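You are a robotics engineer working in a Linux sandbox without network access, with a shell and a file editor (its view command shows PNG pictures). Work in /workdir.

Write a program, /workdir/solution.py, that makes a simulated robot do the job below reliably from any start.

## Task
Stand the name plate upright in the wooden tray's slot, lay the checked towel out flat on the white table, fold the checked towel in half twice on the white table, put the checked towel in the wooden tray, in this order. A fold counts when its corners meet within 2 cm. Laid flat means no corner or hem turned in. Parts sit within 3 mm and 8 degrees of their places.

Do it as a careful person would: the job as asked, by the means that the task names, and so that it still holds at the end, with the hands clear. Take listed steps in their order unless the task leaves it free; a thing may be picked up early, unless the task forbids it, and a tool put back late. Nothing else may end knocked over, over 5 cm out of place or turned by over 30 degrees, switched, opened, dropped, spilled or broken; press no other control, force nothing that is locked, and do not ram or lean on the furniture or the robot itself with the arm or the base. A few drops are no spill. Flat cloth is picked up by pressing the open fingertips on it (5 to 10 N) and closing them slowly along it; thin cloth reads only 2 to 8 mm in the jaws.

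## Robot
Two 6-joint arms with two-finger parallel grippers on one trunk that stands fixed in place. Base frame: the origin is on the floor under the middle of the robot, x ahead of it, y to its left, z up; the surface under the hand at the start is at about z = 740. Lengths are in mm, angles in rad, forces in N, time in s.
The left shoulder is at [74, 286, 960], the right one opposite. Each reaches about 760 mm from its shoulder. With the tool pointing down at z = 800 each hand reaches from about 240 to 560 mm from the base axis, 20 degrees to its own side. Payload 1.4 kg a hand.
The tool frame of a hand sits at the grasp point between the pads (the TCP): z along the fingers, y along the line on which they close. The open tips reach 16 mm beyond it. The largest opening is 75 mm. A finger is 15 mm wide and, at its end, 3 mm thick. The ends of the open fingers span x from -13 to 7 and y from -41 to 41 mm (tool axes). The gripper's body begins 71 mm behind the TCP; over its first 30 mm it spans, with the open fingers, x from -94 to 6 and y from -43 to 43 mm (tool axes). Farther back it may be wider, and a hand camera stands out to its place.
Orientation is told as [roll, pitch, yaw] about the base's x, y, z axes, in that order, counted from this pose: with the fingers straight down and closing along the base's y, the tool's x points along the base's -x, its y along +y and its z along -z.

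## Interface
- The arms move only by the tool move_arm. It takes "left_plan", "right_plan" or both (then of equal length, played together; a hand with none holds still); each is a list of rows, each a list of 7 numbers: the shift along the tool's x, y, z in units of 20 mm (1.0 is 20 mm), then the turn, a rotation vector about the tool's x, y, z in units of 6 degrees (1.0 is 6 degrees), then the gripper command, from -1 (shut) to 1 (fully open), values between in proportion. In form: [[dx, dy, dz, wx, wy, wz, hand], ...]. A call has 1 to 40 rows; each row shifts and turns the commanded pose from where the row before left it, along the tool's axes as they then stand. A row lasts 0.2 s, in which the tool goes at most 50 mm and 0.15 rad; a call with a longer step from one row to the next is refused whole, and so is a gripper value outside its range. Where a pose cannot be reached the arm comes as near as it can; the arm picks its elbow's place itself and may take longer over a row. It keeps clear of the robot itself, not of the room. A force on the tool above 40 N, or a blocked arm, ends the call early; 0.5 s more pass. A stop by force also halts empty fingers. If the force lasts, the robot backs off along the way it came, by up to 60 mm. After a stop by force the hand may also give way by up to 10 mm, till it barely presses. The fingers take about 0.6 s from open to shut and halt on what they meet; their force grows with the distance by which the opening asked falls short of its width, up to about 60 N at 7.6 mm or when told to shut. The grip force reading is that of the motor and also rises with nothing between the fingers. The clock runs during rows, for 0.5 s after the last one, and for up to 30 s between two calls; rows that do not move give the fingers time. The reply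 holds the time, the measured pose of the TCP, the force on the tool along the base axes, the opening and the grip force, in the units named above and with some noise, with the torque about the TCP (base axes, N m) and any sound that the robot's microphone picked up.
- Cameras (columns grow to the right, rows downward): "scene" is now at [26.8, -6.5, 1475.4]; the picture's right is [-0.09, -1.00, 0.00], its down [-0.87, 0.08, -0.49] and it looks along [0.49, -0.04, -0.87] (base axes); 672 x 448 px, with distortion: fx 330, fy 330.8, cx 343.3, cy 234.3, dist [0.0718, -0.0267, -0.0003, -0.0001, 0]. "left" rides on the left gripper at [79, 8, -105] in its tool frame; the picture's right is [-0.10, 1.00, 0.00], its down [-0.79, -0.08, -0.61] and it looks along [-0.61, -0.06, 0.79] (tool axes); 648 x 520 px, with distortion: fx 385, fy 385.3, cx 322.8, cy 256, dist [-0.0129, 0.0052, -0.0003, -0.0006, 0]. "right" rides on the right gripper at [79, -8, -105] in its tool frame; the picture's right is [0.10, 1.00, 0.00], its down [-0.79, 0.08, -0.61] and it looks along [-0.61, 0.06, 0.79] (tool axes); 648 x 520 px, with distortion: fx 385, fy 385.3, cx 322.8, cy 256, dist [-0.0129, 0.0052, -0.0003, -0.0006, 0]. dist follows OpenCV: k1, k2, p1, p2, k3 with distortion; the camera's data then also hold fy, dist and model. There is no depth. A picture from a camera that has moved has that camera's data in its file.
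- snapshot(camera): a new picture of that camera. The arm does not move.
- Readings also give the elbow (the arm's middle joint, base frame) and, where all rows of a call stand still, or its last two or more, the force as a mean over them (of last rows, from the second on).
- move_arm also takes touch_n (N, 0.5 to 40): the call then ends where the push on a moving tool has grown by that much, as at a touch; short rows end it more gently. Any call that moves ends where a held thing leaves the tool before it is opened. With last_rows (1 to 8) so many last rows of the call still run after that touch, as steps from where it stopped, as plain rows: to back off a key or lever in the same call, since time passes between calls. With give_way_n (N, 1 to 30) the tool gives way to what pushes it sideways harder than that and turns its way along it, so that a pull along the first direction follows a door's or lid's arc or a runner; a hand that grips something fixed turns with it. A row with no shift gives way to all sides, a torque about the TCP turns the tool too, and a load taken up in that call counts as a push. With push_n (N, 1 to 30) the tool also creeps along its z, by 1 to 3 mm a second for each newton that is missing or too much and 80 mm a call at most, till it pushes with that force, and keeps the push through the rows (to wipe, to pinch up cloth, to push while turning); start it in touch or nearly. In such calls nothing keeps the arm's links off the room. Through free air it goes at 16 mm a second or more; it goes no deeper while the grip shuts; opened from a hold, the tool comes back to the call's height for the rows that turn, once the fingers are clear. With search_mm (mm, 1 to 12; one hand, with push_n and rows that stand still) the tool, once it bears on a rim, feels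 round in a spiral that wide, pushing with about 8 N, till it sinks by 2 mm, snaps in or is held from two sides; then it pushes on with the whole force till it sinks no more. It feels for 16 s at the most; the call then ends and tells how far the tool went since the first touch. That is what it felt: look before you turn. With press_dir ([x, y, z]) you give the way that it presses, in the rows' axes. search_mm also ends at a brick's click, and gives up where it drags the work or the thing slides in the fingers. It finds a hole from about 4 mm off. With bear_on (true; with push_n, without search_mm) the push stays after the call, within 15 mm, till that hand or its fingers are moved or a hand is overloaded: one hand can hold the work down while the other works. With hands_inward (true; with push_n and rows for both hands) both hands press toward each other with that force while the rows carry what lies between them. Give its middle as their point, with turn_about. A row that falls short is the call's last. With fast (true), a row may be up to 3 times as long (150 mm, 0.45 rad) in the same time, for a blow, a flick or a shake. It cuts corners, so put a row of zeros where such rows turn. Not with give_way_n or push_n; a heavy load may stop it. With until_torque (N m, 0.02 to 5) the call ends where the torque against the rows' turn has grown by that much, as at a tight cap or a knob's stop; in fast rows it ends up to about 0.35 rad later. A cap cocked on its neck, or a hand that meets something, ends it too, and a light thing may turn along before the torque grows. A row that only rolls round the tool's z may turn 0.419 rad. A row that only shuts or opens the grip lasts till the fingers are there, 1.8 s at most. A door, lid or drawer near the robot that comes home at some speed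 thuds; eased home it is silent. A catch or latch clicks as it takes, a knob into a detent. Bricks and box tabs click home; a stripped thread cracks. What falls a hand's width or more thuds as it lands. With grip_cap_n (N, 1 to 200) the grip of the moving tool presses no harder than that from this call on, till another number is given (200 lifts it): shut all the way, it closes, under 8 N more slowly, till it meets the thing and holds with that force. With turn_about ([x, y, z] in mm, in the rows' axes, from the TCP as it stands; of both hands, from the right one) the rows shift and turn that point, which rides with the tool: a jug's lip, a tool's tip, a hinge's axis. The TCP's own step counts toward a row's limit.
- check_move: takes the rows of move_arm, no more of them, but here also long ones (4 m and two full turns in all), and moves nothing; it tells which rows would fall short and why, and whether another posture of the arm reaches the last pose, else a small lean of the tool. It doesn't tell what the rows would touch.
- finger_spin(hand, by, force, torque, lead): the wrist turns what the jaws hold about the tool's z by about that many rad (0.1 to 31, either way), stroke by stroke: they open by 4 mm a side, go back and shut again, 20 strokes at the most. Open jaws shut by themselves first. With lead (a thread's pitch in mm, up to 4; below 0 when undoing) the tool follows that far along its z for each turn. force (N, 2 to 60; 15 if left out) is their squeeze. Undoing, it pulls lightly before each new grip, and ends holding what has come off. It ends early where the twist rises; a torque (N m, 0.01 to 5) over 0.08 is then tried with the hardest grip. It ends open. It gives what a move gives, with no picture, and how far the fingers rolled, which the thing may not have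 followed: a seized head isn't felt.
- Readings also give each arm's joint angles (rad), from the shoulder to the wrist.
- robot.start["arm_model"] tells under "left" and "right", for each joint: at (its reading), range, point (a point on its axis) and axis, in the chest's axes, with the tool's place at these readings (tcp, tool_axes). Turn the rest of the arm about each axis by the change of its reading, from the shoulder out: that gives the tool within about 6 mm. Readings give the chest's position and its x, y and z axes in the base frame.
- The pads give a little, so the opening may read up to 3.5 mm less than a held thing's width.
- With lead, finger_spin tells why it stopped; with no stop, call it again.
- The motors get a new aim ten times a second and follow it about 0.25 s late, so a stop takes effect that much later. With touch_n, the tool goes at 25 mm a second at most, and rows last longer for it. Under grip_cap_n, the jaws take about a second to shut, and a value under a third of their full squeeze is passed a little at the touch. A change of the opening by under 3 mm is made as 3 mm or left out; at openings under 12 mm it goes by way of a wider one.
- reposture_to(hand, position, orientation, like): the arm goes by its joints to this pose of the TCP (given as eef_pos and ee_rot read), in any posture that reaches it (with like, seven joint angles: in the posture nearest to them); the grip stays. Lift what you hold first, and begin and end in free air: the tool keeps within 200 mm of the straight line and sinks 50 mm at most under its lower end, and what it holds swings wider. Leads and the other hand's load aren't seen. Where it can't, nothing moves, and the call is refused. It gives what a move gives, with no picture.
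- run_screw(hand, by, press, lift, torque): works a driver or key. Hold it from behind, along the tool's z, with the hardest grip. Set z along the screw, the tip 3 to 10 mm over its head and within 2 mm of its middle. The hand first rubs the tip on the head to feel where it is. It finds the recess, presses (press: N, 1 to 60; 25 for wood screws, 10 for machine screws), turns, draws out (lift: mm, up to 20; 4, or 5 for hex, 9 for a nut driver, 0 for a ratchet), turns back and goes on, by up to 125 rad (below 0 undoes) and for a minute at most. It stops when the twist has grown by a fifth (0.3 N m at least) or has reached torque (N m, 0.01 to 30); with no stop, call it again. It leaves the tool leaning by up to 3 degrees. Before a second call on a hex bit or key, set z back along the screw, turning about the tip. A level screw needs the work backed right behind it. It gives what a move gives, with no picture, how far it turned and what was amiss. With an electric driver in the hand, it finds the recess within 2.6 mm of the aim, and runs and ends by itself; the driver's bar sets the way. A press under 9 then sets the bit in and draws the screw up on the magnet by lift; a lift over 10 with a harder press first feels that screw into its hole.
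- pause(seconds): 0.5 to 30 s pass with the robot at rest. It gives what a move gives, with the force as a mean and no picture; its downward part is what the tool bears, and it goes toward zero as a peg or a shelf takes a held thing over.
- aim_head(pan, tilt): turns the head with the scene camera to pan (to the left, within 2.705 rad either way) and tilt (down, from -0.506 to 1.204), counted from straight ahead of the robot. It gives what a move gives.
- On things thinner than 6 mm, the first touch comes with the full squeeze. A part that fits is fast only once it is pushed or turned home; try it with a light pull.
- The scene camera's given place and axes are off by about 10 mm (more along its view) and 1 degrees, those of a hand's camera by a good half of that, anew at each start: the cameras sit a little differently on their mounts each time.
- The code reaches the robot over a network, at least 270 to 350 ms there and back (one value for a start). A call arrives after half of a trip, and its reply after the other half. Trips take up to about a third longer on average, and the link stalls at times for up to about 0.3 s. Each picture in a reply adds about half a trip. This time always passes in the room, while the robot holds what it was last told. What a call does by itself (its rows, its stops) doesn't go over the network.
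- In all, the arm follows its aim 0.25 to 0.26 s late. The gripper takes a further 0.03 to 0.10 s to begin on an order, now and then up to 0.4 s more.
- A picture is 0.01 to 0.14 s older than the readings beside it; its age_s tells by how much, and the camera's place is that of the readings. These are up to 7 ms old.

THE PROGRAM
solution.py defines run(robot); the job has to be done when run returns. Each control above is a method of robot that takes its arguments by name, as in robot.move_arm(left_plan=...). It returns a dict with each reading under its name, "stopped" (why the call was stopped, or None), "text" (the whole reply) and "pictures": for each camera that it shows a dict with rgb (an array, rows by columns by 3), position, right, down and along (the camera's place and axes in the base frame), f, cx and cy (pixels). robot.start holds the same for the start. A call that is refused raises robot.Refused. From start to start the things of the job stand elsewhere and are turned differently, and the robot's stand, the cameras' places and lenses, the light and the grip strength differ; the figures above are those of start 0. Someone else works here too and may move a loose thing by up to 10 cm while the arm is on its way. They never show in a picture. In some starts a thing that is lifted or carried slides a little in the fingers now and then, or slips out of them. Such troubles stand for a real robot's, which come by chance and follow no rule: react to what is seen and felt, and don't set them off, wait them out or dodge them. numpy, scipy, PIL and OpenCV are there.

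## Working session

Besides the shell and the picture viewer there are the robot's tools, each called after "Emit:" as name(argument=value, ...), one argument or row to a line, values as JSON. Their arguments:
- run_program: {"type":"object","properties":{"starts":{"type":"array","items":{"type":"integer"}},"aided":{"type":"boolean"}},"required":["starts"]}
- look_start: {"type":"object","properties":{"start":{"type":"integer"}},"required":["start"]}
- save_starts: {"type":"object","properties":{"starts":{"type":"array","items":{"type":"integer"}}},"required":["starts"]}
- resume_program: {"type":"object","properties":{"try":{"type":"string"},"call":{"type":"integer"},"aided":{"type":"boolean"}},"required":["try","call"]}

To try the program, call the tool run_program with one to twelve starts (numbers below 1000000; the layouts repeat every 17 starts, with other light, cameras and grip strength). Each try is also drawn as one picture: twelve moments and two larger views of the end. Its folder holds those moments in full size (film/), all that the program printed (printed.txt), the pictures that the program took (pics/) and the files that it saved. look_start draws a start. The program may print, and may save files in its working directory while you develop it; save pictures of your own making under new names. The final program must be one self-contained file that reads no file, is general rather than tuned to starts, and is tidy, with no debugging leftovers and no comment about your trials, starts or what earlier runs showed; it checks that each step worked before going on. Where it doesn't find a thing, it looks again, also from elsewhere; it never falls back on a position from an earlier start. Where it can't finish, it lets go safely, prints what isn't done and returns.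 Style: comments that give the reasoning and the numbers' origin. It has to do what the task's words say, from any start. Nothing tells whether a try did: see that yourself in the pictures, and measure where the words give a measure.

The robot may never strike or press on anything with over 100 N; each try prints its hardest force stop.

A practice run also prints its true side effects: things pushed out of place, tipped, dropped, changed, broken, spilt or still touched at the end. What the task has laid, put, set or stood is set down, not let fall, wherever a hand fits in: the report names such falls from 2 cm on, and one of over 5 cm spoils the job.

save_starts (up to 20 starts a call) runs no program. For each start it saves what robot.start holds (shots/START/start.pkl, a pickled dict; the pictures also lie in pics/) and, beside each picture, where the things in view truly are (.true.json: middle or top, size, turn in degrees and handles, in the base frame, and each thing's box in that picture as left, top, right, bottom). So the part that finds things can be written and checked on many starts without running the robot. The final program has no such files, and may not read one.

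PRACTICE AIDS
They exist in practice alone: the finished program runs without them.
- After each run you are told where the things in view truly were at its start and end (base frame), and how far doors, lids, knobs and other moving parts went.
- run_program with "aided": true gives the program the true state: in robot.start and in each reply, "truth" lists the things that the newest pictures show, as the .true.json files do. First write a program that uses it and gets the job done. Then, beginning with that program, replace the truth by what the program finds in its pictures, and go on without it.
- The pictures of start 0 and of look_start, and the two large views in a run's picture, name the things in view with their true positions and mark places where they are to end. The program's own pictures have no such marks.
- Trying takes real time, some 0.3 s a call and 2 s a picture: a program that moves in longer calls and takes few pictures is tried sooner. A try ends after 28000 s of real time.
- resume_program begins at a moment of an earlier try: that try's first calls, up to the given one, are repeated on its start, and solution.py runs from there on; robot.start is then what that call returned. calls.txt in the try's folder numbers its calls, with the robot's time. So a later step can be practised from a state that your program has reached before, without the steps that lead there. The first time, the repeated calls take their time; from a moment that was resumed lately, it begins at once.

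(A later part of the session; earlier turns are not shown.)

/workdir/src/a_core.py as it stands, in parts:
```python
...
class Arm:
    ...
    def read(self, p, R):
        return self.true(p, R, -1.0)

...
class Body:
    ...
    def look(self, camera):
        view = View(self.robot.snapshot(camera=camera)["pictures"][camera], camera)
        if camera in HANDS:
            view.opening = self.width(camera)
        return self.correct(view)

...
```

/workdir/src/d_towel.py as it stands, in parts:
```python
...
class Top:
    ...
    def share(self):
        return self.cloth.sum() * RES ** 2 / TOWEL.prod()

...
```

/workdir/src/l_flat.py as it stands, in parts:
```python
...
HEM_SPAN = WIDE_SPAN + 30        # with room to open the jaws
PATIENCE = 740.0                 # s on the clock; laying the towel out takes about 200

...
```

```bash
cd /workdir; cat src/m_fold.py; cat tools/final.sh
```

```text
# ---------------------------------------------------------------- steps 3 and 4: folding, and into the tray

FOLDED = {1: vec(437, 157), 2: vec(216, 165)}      # as measured: each fold's bend takes up a few mm
PLAY = {1: vec(20, 20), 2: vec(13, 18)}            # beyond this, the outline tells that the corners don't meet
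FEWEST = {1: 38, 2: 15}                            # of the 44 or 20 red checks on top, in one piece: a ridge parts them
HALF = FOLDED[1][1] / 2
LAYER = 1.15                        # the cloth's thickness, as felt
BOTH_LAYERS = 1.6                   # held by their faces, two layers read 1.8 to 3.1 mm
STACK = 2 * LAYER + 2               # a leaning fingertip on two layers: it touches with its edge
BITE = 39.0                         # less than two checks of cloth slide under the finger instead of rising
GAP = 11.0                          # the outer finger comes down this far beyond the hems
HOLD = vec(24, 31)                  # from the end and from the hems: corners over 30 mm from a grip droop and get tucked under
AIM = vec(11, 6)                    # along and across: what the soft arms fall short by as they lay the turned end down
RAISED = vec(1, 6)                  # the same for its checks, which show off their place while it is held 2 cm up
FINGER = 2.7                        # its thickness, as it lies slanting
ENTRY_MM = 66.0                     # jaws that take in the lifted end, top and bottom
SHORT = 10                          # the turned end is laid down this much short, and then drawn taut
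SKEW = 82                           # of the fingers to the towel's length, in degrees: the wrist's roll ends near 90


def upright(tip, yaw, lean=0.0, tilt=vec(0, 0, 0)):
    """The pose with the fingertips at tip; lean is in degrees, and tilt swings the fingertips along it by its length."""
    R = rot(np.cross(tilt, UP)) @ tool_down(yaw, np.radians(lean))
    return tip - TIP * R[:, 2], R


class End(namedtuple("End", "corner length width")):
    """An end of the towel, once folded: its open corner, and the directions along the towel and across it."""

    def at(self, length, width, height):
        return at_height(self.corner + length * self.length + width * self.width, TABLE_Z + height)

    def places(self, points):
        return (points - self.corner[:2]) @ vec(self.length, self.width)[:, :2].T

    def side_on(self, turn, dip, skew):
        """The axes of a hand that holds the open corner by its faces. Its fingers lie skew to the towel's length and dip
        toward what was the underside; turn takes the end from lying through hanging (90) to lying turned over. In degrees."""
        turn, dip, skew = np.radians((turn, dip, skew))
        z, x = self.width * np.sin(skew) + self.length * np.cos(skew), self.length * np.sin(skew) - self.width * np.cos(skew)
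        return rot(turn * np.cross(UP, self.length)) @ rot(dip * np.cross(UP, z)) @ np.c_[x, np.cross(z, x), z]


class Folding(ClothHands):
    """The first fold is made by lifting the towel by the fold line. A pinch doesn't take several layers surely, and
    layers that are pushed up into a tent shift by 12 mm unless a fold joins them. So from then on the hand on the
    tray's side holds the towel by its faces, and the other one lifts the edge for it."""

    def __init__(self, station):
        super().__init__(station)
        self.hand, self.helper, self.side = station.near, OTHER[station.near], SIDE[station.near]
        self.folds, self.creased = 0, False
        self.tents = self.stows = 0                # tries so far
        self.shift = vec(0, 0)    # from the scene camera's view to the helper's, in the middle of the table
        self.offset = np.zeros(3)  # from the helper's view to that of the other hand, as it lies side on
        self.toward = 0.0         # the heading of the folded towel's length: its outline doesn't tell the two ends apart

    def run(self):
        """Looks, does the next step, and looks again. A fold that went wrong is undone by laying the towel out anew."""
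        restarts, lead = 0, None
        for _ in range(40):
            try:
                if self.folds == 0:
                    self.first_fold(Flattening(self.station).run(lead))
                    continue
                top = self.look()
                if self.folds == 2 and self.stowed(top):
                    return
                if self.body.now["time"] > PATIENCE + 340:        # what folding and stowing take
                    break
                frame = self.packet(top)
                if frame is None:
                    self.folds, restarts = 0, restarts + 1
                    lead = along(self.toward - self.side * np.pi / 4)[:2]       # to the open corner
                    if restarts > 2:
                        break
                elif self.folds == 1:
                    if self.place_strip(frame):
                        self.second_fold(frame) if self.creased else self.crease(frame, top)
                elif self.turn_packet(frame):
                    self.stow(top, frame)
            except Lost:
                self.put_down()
        raise Trouble("the towel is not in the tray" if self.folds == 2 else "the towel is not folded twice")

    def packet(self, top):
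        """The folded towel's frame, with x along its length; None if its size is wrong or its top layer doesn't cover it."""
        sheets = top.sheets()
        if not sheets or len(sheets[0].members) < FEWEST[self.folds]:
            return None
        frame, size = sheets[0].outline()
        if size[0] < size[1]:
            frame, size = frame + (0, 0, np.pi / 2), size[::-1]
        frame[2] = self.toward + wrap(frame[2] - self.toward, np.pi)
        # The outer rows of red checks belong 10 and 30 mm from the sides. Nearly a check more means that a layer lies aside.
        margins = np.sort(size[1] / 2 + np.percentile(into(frame, sheets[0].on_table)[:, 1], (5, 95)) * (1, -1))
        covered = self.folds == 1 or (margins < (25, 49)).all()
        return frame if covered and (np.abs(size - FOLDED[self.folds]) < PLAY[self.folds]).all() else None

    def slide(self, frame, goal, places, width):
        """Moves the towel from frame to goal under fingertips that press on these places of it. Cloth
        holds better on cloth than on the table, so the layers stay as they are."""
        body, ways = self.body, {}
        steps = [frame + s * (goal - frame) for s in np.linspace(0, 1, 7)]
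        for hand, place in places.items():
            ahead = self.azimuth(hand, out_of(steps[3], place))
            yaw = ahead - steps[3][2] + (0 if width else wrap(steps[3][2] + np.pi / 2 - ahead, np.pi))
            ways[hand] = [body.arm[hand].reach(at_height(out_of(step, place), TABLE_Z + 3), yaw + step[2], 0.0, True, 40)
                          for step in steps]
            if not all(ways[hand]):
                raise OutOfReach
        pressed = {h: [self.pressed(h, *pose, 6) for pose in way] for h, way in ways.items()}
        self.hover({h: way[0] for h, way in ways.items()}, 45, opening(width))
        body.move({h: [(way[0][0] + 12 * UP, way[0][1]), pressed[h][0]] for h, way in ways.items()}, step=9, rest=1)
        if width:                # it takes both fingertips to turn the towel with one hand
            self.level(places)
        body.move({h: [(p, R @ way[0][1].T @ body.aim(h)[1]) for p, R in way] for h, way in pressed.items()}, step=12)
        body.move({h: (way[-1][0] + 60 * UP, way[-1][1]) for h, way in ways.items()}, step=14)
        self.toward = frame[2] + 0.7 * (goal[2] - frame[2])       # the fingertips slip by about a quarter of the turn

    def take_edge(self, pose, out, layers, bite, give, heel=0.0):
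        """pose: where the helper's inner finger pins all layers. The outer one comes along the table and pushes their edges
        up against it, into a tent. Till they have all begun to rise, the hand rolls so that this finger stays down.
        The outer finger's friction bends the arm by give, which is made up for; heel, in degrees, puts more load on
        the inner one. Returns how far the pin skidded."""
        body, hand, wide, (p, axes) = self.body, self.helper, bite + GAP, pose

        def roll(width):
            return rot(np.arcsin(layers * LAYER / (max(width, bite) + 3)) * np.cross(UP, out))

        def at(height):
            return {hand: jaw_pose(p + TIP * axes[:, 2] + height * UP, roll(wide) @ axes, out, wide)}

        body.move(at(25), step=15, grip=opening(wide), rest=1)
        self.press(at(0), 2.5)
        aim, R = body.aim(hand)
        pin, R = aim - jaw_pose(np.zeros(3), R, out, wide)[0], rot(np.radians(heel) * np.cross(out, UP)) @ roll(wide).T @ R
        stroke = [(*jaw_pose(pin - give * out, roll(width) @ R, out, width), opening(width)) for width in np.r_[wide:3:-5, 0, 0, 0]]
        if body.play({hand: stroke}):
            body.jaws([hand], -1.0, rows=2)
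        if body.width(hand) < 0.5:
            raise Lost
        self.holds[hand] = heading(-out) - yaw_of(axes)
        return body.tip(hand) - p - TIP * axes[:, 2] - 3 * out

    def lay_edge(self, pose, out):
        """Lets go of a tent at that pose. Only the outer finger moves, and the cloth springs after it."""
        body, hand, (p, R) = self.body, self.helper, pose
        body.move({hand: pose}, step=10, rest=1)
        body.play({hand: [(*jaw_pose(p + TIP * R[:, 2], R, out, width), opening(width + body.width(hand)))
                          for width in (0, 5, 10, 15, 20, 24, 24)]})
        self.holds.pop(hand, None)
        clear = body.aim(hand)[0] - 45 * R[:, 2] + 15 * UP
        for away in (0, 10, 20, 30):        # fingers that haven't risen would drag the cloth along with their next move
            if body.reaches(hand, (clear + away * out, R), 12):
                return

    def feel(self, p, R):
        """Side on, the hand lies up to 10 mm higher or lower than reckoned. So it bears on the bare table with its lower
        finger, at the pose that would put that finger's inner face there. Returns how much higher it has to aim."""
        # The arm is stiff in this posture, so it goes the whole way only if nothing has held it back.
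        for way in ((45, 30, 18, 9, 2, -4, -9), (-PRESS,)):
            self.body.move({self.hand: [(p + height * UP, R) for height in way]}, step=25, rest=2)
            height = (self.body.pose(self.hand)[0] - p)[2]
            if height > way[-1] + 5:
                break
        return height - FINGER

    def slip_off(self, out):
        """Lets go with the fingers lying along the cloth: the upper one lifts, and the lower one draws out from under it."""
        body, hand, stroke = self.body, self.hand, []
        p, R = body.aim(hand)
        for width, back in ((6, 0), (12, 0), (12, 0), (12, 8), (12, 16), (12, 24), (12, 32), (12, 40)):
            axes = rot(np.radians(0.3 * back) * np.cross(out, UP)) @ R         # steeper, or the wrist would meet the stand
            stroke.append((*jaw_pose(p + TIP * R[:, 2] + back * (out + 0.25 * UP), axes, UP, width), opening(width + 3)))
        self.holds.pop(hand, None)
        body.play({hand: stroke})
        body.move({hand: (stroke[-1][0] + vec(0, 40 * self.side, 70), stroke[-1][1])}, step=20)

    def slip_under(self, way):
        """The lower finger goes under the lifted towel. If its tip meets the table it jams, and tries again higher up."""
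        for higher in (0, 5):
            if not self.body.move({self.hand: [(p + higher * UP, R) for p, R in way]}, step=10, rest=1):
                return
        raise Lost

    def pat(self, spots, layers):
        """The helper presses a ridge flat at these spots, with its fingertips in line with it."""
        body, hand, way = self.body, self.helper, []
        for spot in spots:
            if self.within_reach({hand: spot}):
                p, R = self.pinch_pose(hand, spot)
                way += [(p + (layers * LAYER + height) * UP, R) for height in (24, -12, -12, 24)]
        if way:
            self.hover({hand: way[0]}, 25, opening(32))
            body.move({hand: way + [(way[-1][0] + 25 * UP, way[-1][1])]}, step=12)

    # ---- the first fold

    def first_fold(self, sheet):
        """The hands lift the towel by its middle line. The corners then miss by twice the pinch's error, so each hand
        aims by the stripes that its own camera sees. It pinches 66 mm in: nearer to the hem, the pleat rucks it."""
        body, spots = self.body, line_spots(sheet, TOWEL[1] / 2, 66)
        inked = np.diff(sheet.pattern(vec((10, TOWEL[1] / 2 - 10), (10, TOWEL[1] / 2 + 10))))[0] * CHECK / 2
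        shifts, views = self.match(spots, sheet.top)
        for hand in HANDS:
            spot = shifted(spots[hand], shifts[hand])
            frame, sides = np.r_[spot.point, spot.closing], np.sort(np.sin(spot.inward - spot.closing) * vec(-10, 50))
            flanks = vec(*(views[hand].stripe(frame, (x - 40, sides[0]), (x + 40, sides[1])) - inked for x in (-45, 45)))
            off = np.angle(np.exp(1j * np.pi * flanks / CHECK).sum()) * CHECK / np.pi
            spots[hand] = shifted(spot, off * along(spot.closing)[:2])
        self.pinch(spots, 2.5)
        span = norm(body.tip("left") - body.tip("right")) + 12
        self.lay_doubled(TOWEL[1] / 2, span, 1, max(self.room()[0] + 195, 480), -self.side * 60)
        self.folds, self.toward, self.creased = 1, -self.side * np.pi / 2, False

    def crease(self, frame, top):
        """A fold that isn't pressed stands up by a check, and that flange would kink in the second fold."""
        spots = [Spot(out_of(frame, (x, self.side * (FOLDED[1][1] / 2 - 9))), frame[2], frame[2] + self.side * np.pi / 2)
                 for x in np.linspace(-180, 180, 6)]
        self.shift = self.match({self.helper: spots[2]}, top)[0][self.helper]
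        self.pat([shifted(spot, self.shift) for spot in spots], 2)
        self.creased = True

    # ---- the second fold

    def place_strip(self, frame):
        """Brings the end on the tray's side to where both hands reach it all the way over. Returns whether it is there already."""
        (near, right), (_, left) = self.station.table
        heading_ = -self.side * np.radians(102)
        corner = vec(max(394, near + 105), -self.side * min(10, (left if self.side < 0 else -right) - 452), heading_)
        goal = np.r_[out_of(corner, FOLDED[1] / 2 * (1, self.side)), heading_]
        if np.abs((frame - goal) / (18, 22, 0.07)).max() < 1:
            return True
        self.slide(frame, goal, {self.hand: (-135, 0), self.helper: (115, 0)}, 0)

    def corner(self, view, end, outward, closed, reach, grazing=False):
        """Where the open or the closed corner shows, along and across that end, which faces along the towel's length
        (outward = 1) or against it."""
        width, side = FOLDED[1][1] * closed, self.side * (1 if closed else -1)
        frame = np.r_[end.at(0, width, 0)[:2], heading(end.length)]
< truncated lines 244-258 >
....feel(*beside), body.look(hand)
        view.p = view.p - height * UP
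        body.move({hand: (beside[0] + (height + 28) * UP, beside[1])}, step=15)
        view = Top(view, self.station.table, self.station.tray)
        self.offset = end.at(*self.corner(view, end, -1, False, 30, grazing=True), height) - end.at(0, 0, 0)
        if np.abs(seen).max() > 34 or norm(self.offset) > 30:
            raise Lost
        return end

    def far_end(self, end):
        """The end that stays on the table, as the scene camera sees it near where it is expected, and a red check
        on it. The outline tells the corner to a check; the pattern tells it better."""
        top = self.look_from("scene")
        reds = top.reds()
        sheets = top.sheets(reds[(np.abs(end.places(reds) - (-60, HALF)) < 130).all(1)])
        if not sheets or len(sheets[0].members) < 5:
            raise Lost
        frames = sheets[0].frames(sheets[0].on_cloth)
        check = frames[np.linalg.norm(end.places(frames[:, :2]) - (-70, 60), axis=1).argmin()]
        check[2] = heading(end.length) + wrap(check[2] - heading(end.length), np.pi / 2)
        end = End(end.corner, along(check[2]), along(check[2] + self.side * np.pi / 2))
        seen = into(check, end.at(*self.corner(top, end, 1, False, 50), 0))
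        return end._replace(corner=at_height(out_of(check, (np.floor(seen / CHECK) + 0.5) * CHECK), 0)), check[:2]

    def overlap(self, end, check):
        """How far the upper half lies off that end, along and across, by its red checks next to the fingers. Both
        sides have an even number of checks, so they belong one check off the lower ones."""
        places = end.places(self.look_from("scene").reds())
        places = places[((places > (-100, 0)) & (places < (-55, 110))).all(1)]
        phases = np.pi * (places - end.places(check) + CHECK - RAISED) / CHECK
        return np.angle(np.exp(1j * phases).sum(0)) * CHECK / np.pi

    def helper_pose(self, end, tip, tilt=0, lean=0):
        """The helper's pose with its jaws closing along the towel's length. It leans away from the robot, and tilts
        away from its shoulder, as wished or as far as its reach needs."""
        grid = cells((0, -3), (15, 6)).reshape(-1, 2) * 5
        for angle, leaning in grid[np.argsort(((grid - (tilt, lean)) ** 2) @ (1 if tilt else 99, 2), kind="stable")]:
            pose = upright(tip, heading(end.width), leaning, -np.radians(angle) * end.length)
            spare = 0 if tilt else 45 * UP - 40 * end.length        # to come down from above with the jaws open
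            if all(self.body.arm[self.helper].fits(pose[0] + off, pose[1], 0.12) for off in (0, spare)):
                return pose
        raise OutOfReach

    def hand_pose(self, end, tip, turn, skew=SKEW, width=4, dip=35):
        """The pose of the hand that holds the faces, with its lower fingertip at tip. Near the table it dips,
        for its body's sake."""
        grid = cells((-6, -3), (7, 8)).reshape(-1, 2) * 3
        cos = np.cos(np.radians(turn))
        for more, askew in grid[np.argsort((grid ** 2) @ (1, 2), kind="stable")]:
            R = end.side_on(turn, dip * np.sign(cos) * abs(cos) ** 0.6 + more, skew + askew)
            pose = jaw_pose(tip + self.offset * (1, 1, max(cos, 0)), R, UP, width * abs(cos))
            if self.body.arm[self.hand].fits(*pose, 0.12):
                return pose
        raise OutOfReach

    def lying(self, end, length, width, height, gap=ENTRY_MM, skew=70):
        """The same before the turn. The flatter the finger, the less it pushes the hems; the wider the jaws, the flatter it can lie."""
        return self.hand_pose(end, end.at(length, width, height), 0, skew, gap, 35 - 9 * gap / ENTRY_MM)

    def second_fold(self, frame):
        """Both hands turn one end over onto the other. No open corner hangs free meanwhile: one that
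        does gets tucked under as it lands."""
        end = End(at_height(out_of(frame, -FOLDED[1] / 2 * (1, self.side)) + self.shift, 0),
                  along(frame[2]), along(frame[2] + self.side * np.pi / 2))
        try:
            end, holds = self.take_end(self.sight(end))
        except Lost:
            if self.hand in self.holds:
                self.slip_off(-end.width)
            if self.helper in self.holds:
                self.let_go([self.helper])
            raise
        self.land(self.turn_over(end, holds))

    def take_end(self, end):
        """The helper lifts the end near its open side, and the other hand slips a finger into the arch that this makes.
        Then the helper lets go, and takes the closed side in a tent. A short lift, from which the end can
        still be laid back, tries both grips. Returns the end, and the grips' places on it."""
        body, hand, helper = self.body, self.hand, self.helper
        self.tents += 1
        least = BOTH_LAYERS if self.tents < 3 else 0.5        # a harder grip may read less every time
        p, R = self.helper_pose(end, end.at(BITE, 58, STACK), lean=-10)
        skid = self.take_edge((p, R), -end.length, 2, BITE, 14) @ end.length
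        p, end = p + skid * end.length, end._replace(corner=end.at(skid, 0, 0))
        body.move({helper: (p + 62 * UP + 14 * end.length, R)}, step=10)
        # The arch is highest 70 mm from the end.
        self.slip_under([self.lying(end, 70, width, height) for width, height in ((-30, 16), (-24, 7), (38, 7))])
        self.lay_edge((p + 36 * UP + 4 * end.length, R), -end.length)
        self.hover({helper: self.helper_pose(end, end.at(20, 145, 60))}, 0, opening(42))
        body.move({hand: self.lying(end, *HOLD, 6, ENTRY_MM, SKEW)}, step=8)       # going outward, it irons the lower layer
        closing = np.r_[ENTRY_MM - 8:0:-8, 0, 0, 0]
        if body.play({hand: [(*self.lying(end, *HOLD, 7, width + 3, SKEW), opening(width)) for width in closing]}):
            body.jaws([hand], -1.0, rows=3)
        self.holds[hand] = 0.0
        if body.width(hand) < least:
            raise Lost
        end = end._replace(corner=end.at(-3, 12, 0))         # the arch has drawn the hems in
        hold = end.places((body.tip(hand) - self.offset)[:2])
        bite = BITE + 5                                      # the fold stiffens this side
        tent = self.corner(self.look_from(helper), end, -1, True, 24) + (bite, -33)
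        pose = self.helper_pose(end, end.at(*tent, STACK))
        body.move({helper: (pose[0] + 50 * UP, pose[1])}, step=20)
        self.take_edge(pose, -end.length, 2, bite, 14, heel=(1.3, 0.4)[self.tents % 2])     # if it slid under the pin, more of it
        holds, lift = {hand: hold, helper: tent}, [(hold[0], 28, 12, 5), (hold[0] - 8, 80, 38, 15)]
        self.carry_end(end, holds, lift, 10)
        if body.width(hand) < least or body.width(helper) < 0.5:
            self.carry_end(end, holds, lift[:1], 10)
            raise Lost
        return end, holds

    def carry_end(self, end, holds, way, step):
        """way: how far along the towel the open corner's hold is, its height, by how much it is turned, and the helper's tilt."""
        body, goals, (hold, tent) = self.body, {self.hand: [], self.helper: []}, holds.values()
        for length, height, turn, tilt in way:
            foot = (tent - hold)[0] * along(np.radians(turn))        # what is farther from the end hangs lower
            goals[self.hand].append(self.hand_pose(end, end.at(length, hold[1], height), turn))
            goals[self.helper].append(self.helper_pose(end, end.at(length + foot[0], tent[1] - 3, height - foot[1]), tilt))
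        if body.move(goals, step=step):
            raise Lost

    def turn_over(self, end, holds):
        """The hands don't reach across the whole length, so they first drag the other end toward them. It then stays
        where the scene camera sees it, and the checks of both halves tell how to bring the corners together. Once
        the upper half lies, it would only drag the lower one along; so it is peeled off and laid anew. Returns the other end."""
        inset, shift = holds[self.hand][0], at_height(self.shift, 0)
        half, raised = FOLDED[1][0] / 2 - inset, [(inset - 110, 225, 72, 40)]
        # A little above the diagonal on which the upper half would hang straight down.
        way = [(-inset - SHORT - s * half, 14 + s ** 0.7 * (half - 6), 180 - 92 * s ** 0.6, 45 - 10 * (s > 0.2))
               for s in (1.1, 0.8, 0.6, 0.42, 0.27, 0.15, 0.06, 0)]
        self.carry_end(end, holds, [(inset - 50, 165, 58, 30)] + raised, 16)
        lower, aim = end._replace(corner=end.at(190, 0, 0) - shift), AIM
        for last in (False, False, True):
            lower, check = self.far_end(lower)
            goal = lower._replace(corner=lower.at(*aim, 0) + shift)
            self.carry_end(goal, holds, way, 13)
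            miss = self.overlap(lower, check)
            if last or norm(miss) < 6:              # twice the error of that measure
                break
            aim = AIM + np.clip(aim - miss - AIM, -18, 18)
            self.carry_end(goal, holds, way[-2::-1], 13)
            self.carry_end(end, holds, raised, 16)
        self.folds = 2
        self.carry_end(goal, holds, [(-inset, 14, 180, 45)], 8)
        return goal

    def land(self, end):
        """The tent's outer half is left folded back. The helper strokes it out while the other hand still holds on."""
        body, hand, helper = self.body, self.hand, self.helper
        foot = at_height(body.aim(helper)[0] + TIP * body.aim(helper)[1][:, 2], TABLE_Z + STACK + 6)
        self.lay_edge(self.helper_pose(end, foot, 45), -end.length)
        p, R = self.helper_pose(end, foot)
        body.move({helper: (p + 35 * UP - 14 * end.length, R)}, step=14, grip=-1.0)
        body.move({helper: [(p + up * UP + on * end.length, R) for on, up in ((-14, 2), (24, 2), (24, -14), (24, 45))]}, step=8)
        self.slip_off(-unit(body.aim(hand)[1][:, 2] * (1, 1, 0)))
        self.toward = heading(end.length)

    # ---- into the tray

    def turn_packet(self, frame):
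        """Turns the closed side toward the tray, with room for a hand between the two and for the other hand's
        finger before the second fold. Returns whether the towel lies so already."""
        beside = HALF + max(TRAY_HALF[1] - self.side * self.station.tray[1] + 125, -20)
        goal = vec(max(402, self.room()[0] + 150), -self.side * beside, 0.0)
        if np.abs((frame - goal) / (20, 25, 0.1)).max() < 1:
            return True
        goal[2] = frame[2] - np.clip(1.15 * frame[2], -2, 2)
        # Behind the middle, both fingertips go away from the closed side. Toward it they would push the top layer into a ridge.
        self.slide(frame, goal, {self.nearer_hand(frame + goal): (-38, 0)}, 70)

    def stow(self, top, frame):
        """The helper lifts the second fold a little. The other hand slips a finger under the closed side, takes it by its
        faces and draws the towel in over the rim, low down: layers that hang free fan out."""
        body, tray, hand, helper, side = self.body, self.station.tray, self.hand, self.helper, self.side
        edge = np.r_[out_of(frame, (0, side * HALF)), frame[2] + side * np.pi / 2]
        shifts, views = self.match({hand: Spot(edge[:2], edge[2], frame[2])}, top)
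        edge[:2] += shifts[hand]
        box = views[hand].extent(edge, (-50, -35), (30, 35))
        if box is None:
            raise Lost
        middle, out, ahead = np.r_[out_of(edge, (box[1, 0], 0)), 0], along(edge[2]), along(frame[2])

        # The fingers also point 40 degrees away from the robot, or they wouldn't reach the farthest tray.
        lying = rot(side * np.radians(20) * UP) @ rot(np.radians(50) * np.cross(UP, out)) @ tool_down(frame[2], np.radians(15))

        def pose(point, z, steeper=0, width=0.0):
            """With the lower fingertip at that place."""
            return jaw_pose(at_height(point, z + height), rot(np.radians(steeper) * np.cross(out, UP)) @ lying, -out, width)

        deep, beyond, bite, height = 30, 20, 30, 0.0
        entry, hold = middle - deep * out - 16 * ahead, middle - deep * out + beyond * ahead
        self.hover({hand: pose(entry + (deep + 30) * out, TABLE_Z, 0, OPEN_MM)}, 45, 1.0)
        height = self.feel(*pose(entry + (deep + 30) * out, TABLE_Z, 0, OPEN_MM))
        body.move({hand: [pose(entry + (deep + back) * out, TABLE_Z + z, 0, OPEN_MM) for back, z in ((30, 20), (80, 45))]}, step=20)
        nose = np.r_[(middle - FOLDED[2][0] / 2 * ahead - 35 * out)[:2], frame[2] + np.pi]
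        self.hover({helper: upright(at_height(out_of(nose, (-12, 0)), TABLE_Z), nose[2] - side * np.pi / 2, 20)}, 45, 1.0)
        box = self.look_from(helper).extent(nose, (-50, -25), (30, 25))
        if box is None:
            raise Lost
        p, R = upright(at_height(out_of(nose, (box[1, 0] - bite, 0)), TABLE_Z + STACK + 2 * LAYER + 1), nose[2] - side * np.pi / 2, 30)
        self.take_edge((p, R), -ahead, 4, bite, 4)
        body.move({helper: (p + 85 * UP + 22 * ahead, R)}, step=10)
        self.slip_under([pose(point, TABLE_Z + 7, 0, OPEN_MM) for point in (entry + (deep + 22) * out, entry, hold)])
        self.lay_edge((p + 3 * UP + 4 * ahead, R), -ahead)
        self.station.park([helper])
        if body.play({hand: [(*pose(hold, TABLE_Z + 7, 0, width + 4), opening(width)) for width in np.r_[66:0:-9, 0, 0, 0]]}):
            body.jaws([hand], -1.0, rows=3)
        place, z, steeper = hold[:2], TABLE_Z + 6, 0
        self.stows += 1
        if body.width(hand) > (2.45 if self.stows < 3 else 1.5):      # four layers read 2.9 mm or more, two up to 2.2
            way = [out_of(tray, (beyond - 5, side * y)) for y in (-TRAY_HALF[1] - 80, -60, 0, HALF - deep - 7, HALF - deep + 8)]
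            place, z, steeper = way[4], TRAY_FLOOR + 10, 20
            body.move({hand: [pose(hold, TABLE_Z + 25), pose(way[0], RIM_Z + 30)]}, step=14)
            body.move({hand: [pose(way[1], RIM_Z + 30, 5), pose(way[2], RIM_Z + 30, 10), pose(way[3], RIM_Z, 15),
                              pose(place, z, steeper)]}, step=11)
        # The lower finger draws out along the tray's floor and rises before it meets the wall.
        body.play({hand: [(*pose(place + (back * out - 0.6 * up * ahead)[:2], z + up, steeper, width), opening(width + 4))
                          for width, back, up in ((8, 0, 0), (16, 0, 0), (24, 0, 0), (24, 6, 3), (24, 12, 7), (24, 18, 12),
                                                  (24, 24, 20), (24, 30, 35), (24, 36, 60))]})
        body.move({hand: (body.aim(hand)[0] + vec(-40, 0, 60), body.aim(hand)[1])}, step=20)

    def stowed(self, top):
        """A quarter of the folded towel's top is red, of which about 7000 mm2 show."""
        inside, outside = reds_in_tray(top.view, self.station.tray)
        return inside > 3500 and outside < 400 and not top.cloth.any()
#!/bin/bash
cd /workdir; cat src/[a-ce-y]_*.py > /dev/null; cat $(ls src/[a-y]_*.py) > solution.py; python -m py_compile solution.py && wc -l solution.py
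```

```bash
cd /workdir; sed -n 150,300p src/l_flat.py; cat src/n_main.py; ls -d tries/* 2>/dev/null | tail -15; ls
```

```text
            if plain is None and shift is not None:
                plain = Spot(point + shift, inward + wrap(close.grain(point + shift) - inward, np.pi / 2), inward)
        if plain is None:
            raise OutOfReach
        if not self.within_reach({hand: plain}):
            plain = plain._replace(closing=plain.closing + np.pi / 2)
        self.cornered.discard(hand)
        self.pinch({hand: plain})

    def open_up(self, top, sheets, fetched):
        """From a heap to a roughly spread towel. It hangs from one corner and is laid down toward that
        hand's side; the other hand takes the end that trails, which is a corner or near one."""
        hand, other = OTHER[self.station.near], self.station.near
        middle, side = top.inner(1).mean(0), SIDE[hand]
        if middle[0] > 475 and not fetched:
            raise OutOfReach
        corners = sorted((frame[:2] for frame in clean_corners(sheets)), key=lambda tip: -side * tip[1])
        ends = (corners + top.ends(lambda points: np.linalg.norm(points - middle, axis=1), 3))[:4]
        lead, self.lead = self.lead, None
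        self.take_end(hand, top, ends if lead is None else top.ends(lambda points: points @ lead, 1))
        x = max(self.room()[0] + 130, 400)
        way = glide(vec(x, -side * 40), vec(x, side * 460), TABLE_Z + 515, LOW_Z)[:5]
        self.carry({hand: [(at_height(self.body.tip(hand), 900), self.inward(hand))] +
                    [(tip, -side * np.pi / 2) for tip in [way[0] + 15 * UP] + way[1:]]})
        for last in (False, True):
            top = self.look()
            try:
                if not top.cloth.any():
                    raise Lost
                ends = top.ends(lambda points: -side * points[:, 1], 1)
                if norm(ends[0] - self.body.tip(hand)[:2]) < WIDE_SPAN - 30:
                    # No room for the other hand: the towel hangs doubled, so it is taken up by the trailing end instead.
                    self.lead = vec(0, -side)
                    return self.let_go([hand])
                self.take_end(other, top, ends)
                break
            except Lost:
                if last:
                    raise
                self.hover({other: self.body.pose(other)}, 50, 1.0)
        self.spread()
        for _ in range(3):
            if not self.swap():
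                break
            self.spread()
        self.let_go(list(self.holds))

    def spread(self):
        """Stretches what the two hands hold and lays it down so that the free side, which comes out best, is the near one."""
        near, _, y = self.room(norm(TOWEL) / 2 + 15)
        span, end = self.stretch(vec(430, y, 1060), 500, both(-90)), max(near + 330, 565)
        self.carry_pair(glide(vec(end - 335, y), vec(end, y), 1050, TABLE_Z + 35), span, both(-90))

    def swap(self):
        """The spread towel shows further corners. One hand takes such a corner instead of what it holds, if that
        brings the two nearer to holding the ends of a long hem. A hem that runs under another layer comes last:
        lifted, it has that layer hanging over it. Returns whether a hand took a corner."""
        top, options = self.look(), []
        for sheet, frame in ((sheet, frame) for sheet in top.sheets() for frame in clean_corners([sheet])):
            for hand in HANDS:
                kept = self.body.tip(OTHER[hand])
                off, run = sorted(into(frame, kept))
                on_hem = -70 < off < 110
                # Seen from a corner, the next one is 290 mm off along a short hem and 400 along a long one.
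                long = run > (340 if OTHER[hand] in self.cornered else 260)
                spot = corner_spot(frame, heading(kept[:2] - frame[:2]))
                if ((long if on_hem else hand not in self.cornered and run > 220) and SIDE[hand] * (frame[1] - kept[1]) > 60
                        and self.within_reach({hand: spot})):
                    bare = sheet.shown(frame, kept) > run / 2
                    options.append(((bare, hand not in self.cornered, on_hem * run), hand, frame))
        if not options:
            return False
        _, hand, seen = max(options, key=lambda option: option[0])
        self.let_go([hand])
        frame, _, shift = self.inspect(hand, top, out_of(seen, (28, 28)), seen[2] + np.pi / 4)
        if frame is None and shift is None:
            return False
        frame = seen + np.r_[shift, 0] if frame is None else frame
        self.pinch({hand: corner_spot(frame, heading(self.body.tip(OTHER[hand])[:2] - frame[:2]))})
        self.cornered.add(hand)
        return True

    def hem_pass(self, sheet, k, insets):
        """Lifts the towel by a long hem, so that whatever is turned in can fall open, and lays it down with the
        same face up: going away from the robot (way = 1) if that is the far hem."""
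        spots, span = hem_spots(sheet, k, insets)
        hands = by_hand(spots)
        self.take(hands, sheet.top)
        self.brushed.clear()
        near, far, y = self.room()
        way = 1 if hands["left"] is spots[1] else -1
        inward, y = both(-90 - 45 * way), y + way * (insets[0] - insets[1]) / 2
        high = TABLE_Z + 17 + min(np.hypot(TOWEL[1] - HEM_GRIP[1], insets.max()), 380)
        span = self.stretch(vec(450, y, high + 15), span + 12, inward)
        end = max(near + 275, 525) if way > 0 else max(near + 105, 325)
        start = end - 330 if way > 0 else min(far - 60, 700)
        self.carry_pair(glide(vec(start, y), vec(end, y), high, STRIP_Z), span, inward)
        self.set_down(vec(way, 0, 0))

    def set_down(self, out):
        """Lets go of a hem. The strip beyond the fingers hangs along them, so they swing
        outward first: it then lands pointing outward instead of being tucked under."""
        body, goals = self.body, {}
        for hand in self.holds:
            p, R = body.aim(hand)
            tips = p + TIP * R[:, 2], at_height(p + TIP * R[:, 2] + 13 * out, LOW_Z)
            for tilt in np.radians((35, 25, 15)):
                axes = rot(tilt * np.cross(out, UP)) @ tool_down(yaw_of(R))
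                poses = [(tip - TIP * axes[:, 2], axes) for tip in tips]
                if hand not in goals and all(body.arm[hand].fits(*pose) for pose in poses):
                    goals[hand] = poses
        if goals:
            body.move(goals, step=20, by_joints=True)
        self.release(dict.fromkeys(HANDS, 32 * out))

    def brush(self, sheet, k):
        """Looks closely at corner k. A small flap is too light to fall open, so the shut fingers stroke it
        outward and press it down. Returns "open", "brushed" or, if that didn't help, "tucked" (under)."""
        frame, body = sheet.corners[k].frame, self.body
        inward = frame[2] + np.pi / 4
        spot = Spot(out_of(frame, (16, 16)), inward, inward)
        hand = self.nearer_hand(spot.point - sheet.place(TOWEL / 2))
        shifts, views = self.match({hand: spot}, sheet.top)
        before = sheet.tip_ink(k, views[hand], shifts[hand])
        if before > 0.45:
            return "open"
        p, R = self.pinch_pose(hand, shifted(spot, shifts[hand] - 10 * along(inward)[:2]), 60)
        inside = p + 65 * along(inward)
        body.move({hand: (inside + 45 * UP, R)}, grip=-1.0, rest=1)
        body.move({hand: [(inside + 5 * UP, R), (p + 5 * UP, R), (p - 10 * UP, R), (p + 30 * UP, R)]}, step=9)
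        close = self.peer({hand: shifted(spot, shifts[hand])}, 30)[hand]
        after = sheet.tip_ink(k, close, sheet.top.offset(close, spot.point, shifts[hand], 70, 14)[0])
        return "tucked" if after < min(before + 0.15, 0.35) else "brushed"

    def turn_over(self, sheet, hem):
        """What is tucked under stays so however the towel is laid down. A fold off the middle brings the
        underside of that hem into the open, 100 mm wide; a pass from there leaves the towel turned over."""
        near = self.room()[0]
        way = 1 if sheet.place(vec(TOWEL[0] / 2, hem * TOWEL[1] / 2))[0] > sheet.place(TOWEL / 2)[0] else -1
        self.take(line_spots(sheet, TOWEL[1] / 2 + 50 * (1 - hem), HEM_GRIP[0]), sheet.top)
        self.lay_doubled(TOWEL[1] / 2 + 50, TOWEL[0] - 16, way, max(near + 225, 485) if way > 0 else max(near + 70, 330))
        top = self.look()
        reds = top.reds()
        sheets = top.sheets(reds[way * reds[:, 0] < (way * reds[:, 0]).min() + 70]) if len(reds) else []
        if not sheets:
            raise Lost
        sheet = sheets[0]
        hem = min((0, 2), key=lambda k: np.abs(sheet.on_cloth[:, 1] - k * TOWEL[1] / 2).mean())
        insets = sheet.insets(hem)
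        for k in range(2):
            if insets[k] <= 3 * CHECK and (sheet.corners[hem + k].flaw > CLEAN or hem + k == sheet.white_corner()):


# ---------------------------------------------------------------- the job

STEPS = ("stand the name plate in the tray's slot", "lay the towel out flat", "fold it once", "fold it again", "put it in the tray")


def run(robot):
    station, folding = Station(robot), None
    try:
        station.survey()
        PlateWork(station).run()
        folding = Folding(station)
        station.feel_table()
        folding.run()
        print("Done: the name plate stands in the slot, and the towel lies in the tray, folded twice.")
    except Exception as trouble:        # whatever it was, the hands must not be left holding or pressing
        done = 0 if folding is None else 1 + folding.folds + (folding.folds > 0)
        print(f"Not done: {', '.join(STEPS[done:])} ({trouble!r}).")
        try:
            if folding is not None:
                folding.put_down()
            station.park()
        except (Lost, Trouble, robot.Refused):
            station.body.jaws(HANDS, 1.0)
__pycache__
core0.py
exp.py
exp_all.py
exp_cloth.py
exp_plate.py
expc.py
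old
pics
runs
shots
solution.py
src
start0
tmp
tools
```

```bash
cd /workdir; python3 - <<'E'
import re
p='src/l_flat.py'; s=open(p).read()
s=s.replace("PATIENCE = 740.0                 # s on the clock; laying the towel out takes about 200",
            "PATIENCE = 2000.0                # s on the clock: room to begin anew twice, as laying out and folding take about 600")
old="""        top, options = self.look(), []
        for sheet, frame in"""
new="""        top, options = self.look(), []
        if top.share() > 0.65:          # held by a hem it covers over 0.7 of its area, held by a diagonal about half
            return False
        for sheet, frame in"""
assert old in s
s=s.replace(old,new)
open(p,'w').write(s)
E
grep -n "def share" -A8 src/d_towel.py; ls -la --time-style=full-iso runs | tail -40; nproc
```

```text
63:    def share(self):
64-        return self.cloth.sum() * RES ** 2 / TOWEL.prod()
65-
66-    def at(self, points, image=None):
67-        image = self.ink if image is None else image.astype(np.float32)
68-        return sample(image, ((points - self.low) / RES)[..., ::-1])
69-
70-    def inner(self, depth):
71-        """The points that lie at least that deep inside the outline."""
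drwxr-xr-x   4 agent agent  4096 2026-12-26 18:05:25.686984259 +0000 150_start45
drwxr-xr-x   4 agent agent  4096 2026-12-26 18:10:04.630996025 +0000 150_start47
drwxr-xr-x   4 agent agent  4096 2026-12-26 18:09:39.210994952 +0000 150_start50
drwxr-xr-x   4 agent agent  4096 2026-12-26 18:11:29.506999605 +0000 150_start56
drwxr-xr-x   4 agent agent  4096 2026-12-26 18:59:11.691120327 +0000 151_start69
drwxr-xr-x   4 agent agent  4096 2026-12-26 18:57:24.243115795 +0000 151_start70
drwxr-xr-x   4 agent agent  4096 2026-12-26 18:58:16.395117994 +0000 151_start72
drwxr-xr-x   4 agent agent  4096 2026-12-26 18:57:41.655116529 +0000 151_start74
drwxr-xr-x   4 agent agent  4096 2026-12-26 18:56:03.583112393 +0000 151_start75
drwxr-xr-x   4 agent agent  4096 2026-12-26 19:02:47.203129417 +0000 151_start76
drwxr-xr-x   4 agent agent  4096 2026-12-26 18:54:22.467108128 +0000 151_start78
drwxr-xr-x   4 agent agent  4096 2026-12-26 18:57:35.703116278 +0000 151_start79
drwxr-xr-x   4 agent agent  4096 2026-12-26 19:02:16.331128115 +0000 151_start81
drwxr-xr-x   4 agent agent  4096 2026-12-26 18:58:55.671119651 +0000 151_start82
drwxr-xr-x   4 agent agent  4096 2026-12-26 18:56:14.895112870 +0000 151_start83
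drwxr-xr-x   4 agent agent  4096 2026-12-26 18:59:55.927122193 +0000 151_start94
drwxr-xr-x   4 agent agent  4096 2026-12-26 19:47:30.871242609 +0000 152_start10007
drwxr-xr-x   4 agent agent  4096 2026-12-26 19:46:16.327239465 +0000 152_start1003
drwxr-xr-x   4 agent agent  4096 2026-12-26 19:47:54.127243590 +0000 152_start11013
drwxr-xr-x   4 agent agent  4096 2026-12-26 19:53:27.975257671 +0000 152_start12000
drwxr-xr-x   4 agent agent  4096 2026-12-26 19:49:56.843248766 +0000 152_start2007
drwxr-xr-x   4 agent agent  4096 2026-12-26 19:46:23.439239765 +0000 152_start3012
drwxr-xr-x   4 agent agent  4096 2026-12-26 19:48:54.451246135 +0000 152_start4016
drwxr-xr-x   4 agent agent  4096 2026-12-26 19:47:48.891243369 +0000 152_start5004
drwxr-xr-x   4 agent agent  4096 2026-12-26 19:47:22.995242277 +0000 152_start6008
drwxr-xr-x   4 agent agent  4096 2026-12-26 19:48:20.635244708 +0000 152_start7012
drwxr-xr-x   4 agent agent  4096 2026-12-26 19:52:51.439256130 +0000 152_start8016
drwxr-xr-x   4 agent agent  4096 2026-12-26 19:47:28.867242525 +0000 152_start9003
drwxr-xr-x   4 agent agent  4096 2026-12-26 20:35:40.795364502 +0000 153_start20402
drwxr-xr-x   4 agent agent  4096 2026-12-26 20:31:01.667352728 +0000 153_start22105
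drwxr-xr-x   4 agent agent  4096 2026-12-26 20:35:54.807365093 +0000 153_start23812
drwxr-xr-x   4 agent agent  4096 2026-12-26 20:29:19.851348434 +0000 153_start25513
drwxr-xr-x   4 agent agent  4096 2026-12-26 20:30:58.287352586 +0000 153_start27216
drwxr-xr-x   4 agent agent  4096 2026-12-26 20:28:16.167345748 +0000 153_start28903
drwxr-xr-x   4 agent agent  4096 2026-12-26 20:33:12.351358240 +0000 153_start30609
drwxr-xr-x   4 agent agent  4096 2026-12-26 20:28:36.711346614 +0000 153_start32310
drwxr-xr-x   4 agent agent  4096 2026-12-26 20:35:40.011364468 +0000 153_start34015
drwxr-xr-x   4 agent agent  4096 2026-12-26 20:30:02.071350215 +0000 153_start35701
drwxr-xr-x   4 agent agent  4096 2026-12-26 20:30:10.179350557 +0000 153_start37407
drwxr-xr-x   4 agent agent  4096 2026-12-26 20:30:21.683351042 +0000 153_start39108
2
```

```bash
cd /workdir; ls -lt tools tmp | head -40; ls runs/153_start20402 | head; sed -n 1,12p runs/153_start20402/calls.txt | cut -c1-250; ls runs/153_start20402/pics | head -50 | tr '\n' ' '
```

```text
tools:
total 132
-rw-r--r-- 1 agent agent 1341 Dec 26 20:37 sw4.py
-rw-r--r-- 1 agent agent  621 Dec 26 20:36 sc2.py
-rw-r--r-- 1 agent agent  889 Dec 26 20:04 sw3.py
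-rw-r--r-- 1 agent agent  925 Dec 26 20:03 sw2.py
-rw-r--r-- 1 agent agent 1002 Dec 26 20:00 sw.py
-rw-r--r-- 1 agent agent  634 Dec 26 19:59 dur.py
-rw-r--r-- 1 agent agent  939 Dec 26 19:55 cmp.py
-rw-r--r-- 1 agent agent  821 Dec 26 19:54 sc.py
-rwxr-xr-x 1 agent agent  154 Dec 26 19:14 final.sh
-rw-r--r-- 1 agent agent 3886 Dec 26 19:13 mock.py
-rw-r--r-- 1 agent agent  338 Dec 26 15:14 fl.py
-rw-r--r-- 1 agent agent  270 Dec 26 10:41 tipcrop.py
-rwxr-xr-x 1 agent agent  138 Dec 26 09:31 f.sh
-rwxr-xr-x 1 agent agent  178 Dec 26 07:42 v.sh
-rw-r--r-- 1 agent agent  392 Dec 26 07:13 crop.py
-rw-r--r-- 1 agent agent  562 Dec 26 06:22 cs.py
-rw-r--r-- 1 agent agent 1032 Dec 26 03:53 lg.py
-rw-r--r-- 1 agent agent  966 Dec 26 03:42 pin.py
-rw-r--r-- 1 agent agent  951 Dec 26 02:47 zoom.py
-rw-r--r-- 1 agent agent 1795 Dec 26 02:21 lat.py
-rw-r--r-- 1 agent agent  460 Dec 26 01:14 embed.py
-rw-r--r-- 1 agent agent 1049 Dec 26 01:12 big.py
-rw-r--r-- 1 agent agent  715 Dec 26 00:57 corn.py
-rw-r--r-- 1 agent agent 1879 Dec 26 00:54 off.py
-rw-r--r-- 1 agent agent 1223 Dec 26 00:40 seq.py
-rwxr-xr-x 1 agent agent  116 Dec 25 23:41 build.sh
-rwxr-xr-x 1 agent agent  569 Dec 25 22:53 last.sh
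-rw-r--r-- 1 agent agent 3784 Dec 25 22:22 reg.py
-rw-r--r-- 1 agent agent  700 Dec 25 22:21 tips.py
-rw-r--r-- 1 agent agent  897 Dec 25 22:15 top.py
-rw-r--r-- 1 agent agent  550 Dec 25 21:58 pk.py
-rw-r--r-- 1 agent agent  722 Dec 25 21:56 geo.py
-rw-r--r-- 1 agent agent  846 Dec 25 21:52 mont.py

tmp:
total 8448
-rw-r--r-- 1 agent agent  553056 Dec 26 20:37 a.png
-rw-r--r-- 1 agent agent 1477610 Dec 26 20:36 d.png
calls.txt
film
film.png
pics
printed.txt
solution.py
1 3.3 s move_arm
2 4.8 s aim_head
3 5.1 s snapshot
4 7.3 s aim_head
5 7.7 s snapshot
6 9.6 s aim_head
7 9.9 s snapshot
8 12.2 s aim_head
9 16.7 s move_arm
10 17.1 s snapshot
11 19.7 s move_arm
12 20.0 s snapshot
000_left.json 000_left.png 000_right.json 000_right.png 000_scene.json 000_scene.png 003_scene.json 003_scene.png 005_scene.json 005_scene.png 007_scene.json 007_scene.png 011_left.json 011_left.png 013_left.json 013_left.png 016_left.json 016_left.png 020_right.json 020_right.png 023_right.json 023_right.png 025_right.json 025_right.png 028_right.json 028_right.png 031_scene.json 031_scene.png 034_right.json 034_right.png 036_right.json 036_right.png 039_right.json 039_right.png 044_right.json 044_right.png 055_right.json 055_right.png 067_right.json 067_right.png 070_scene.json 070_scene.png 083_scene.json 083_scene.png 084_scene.json 084_scene.png 097_scene.json 097_scene.png 098_scene.json 098_scene.png 
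```

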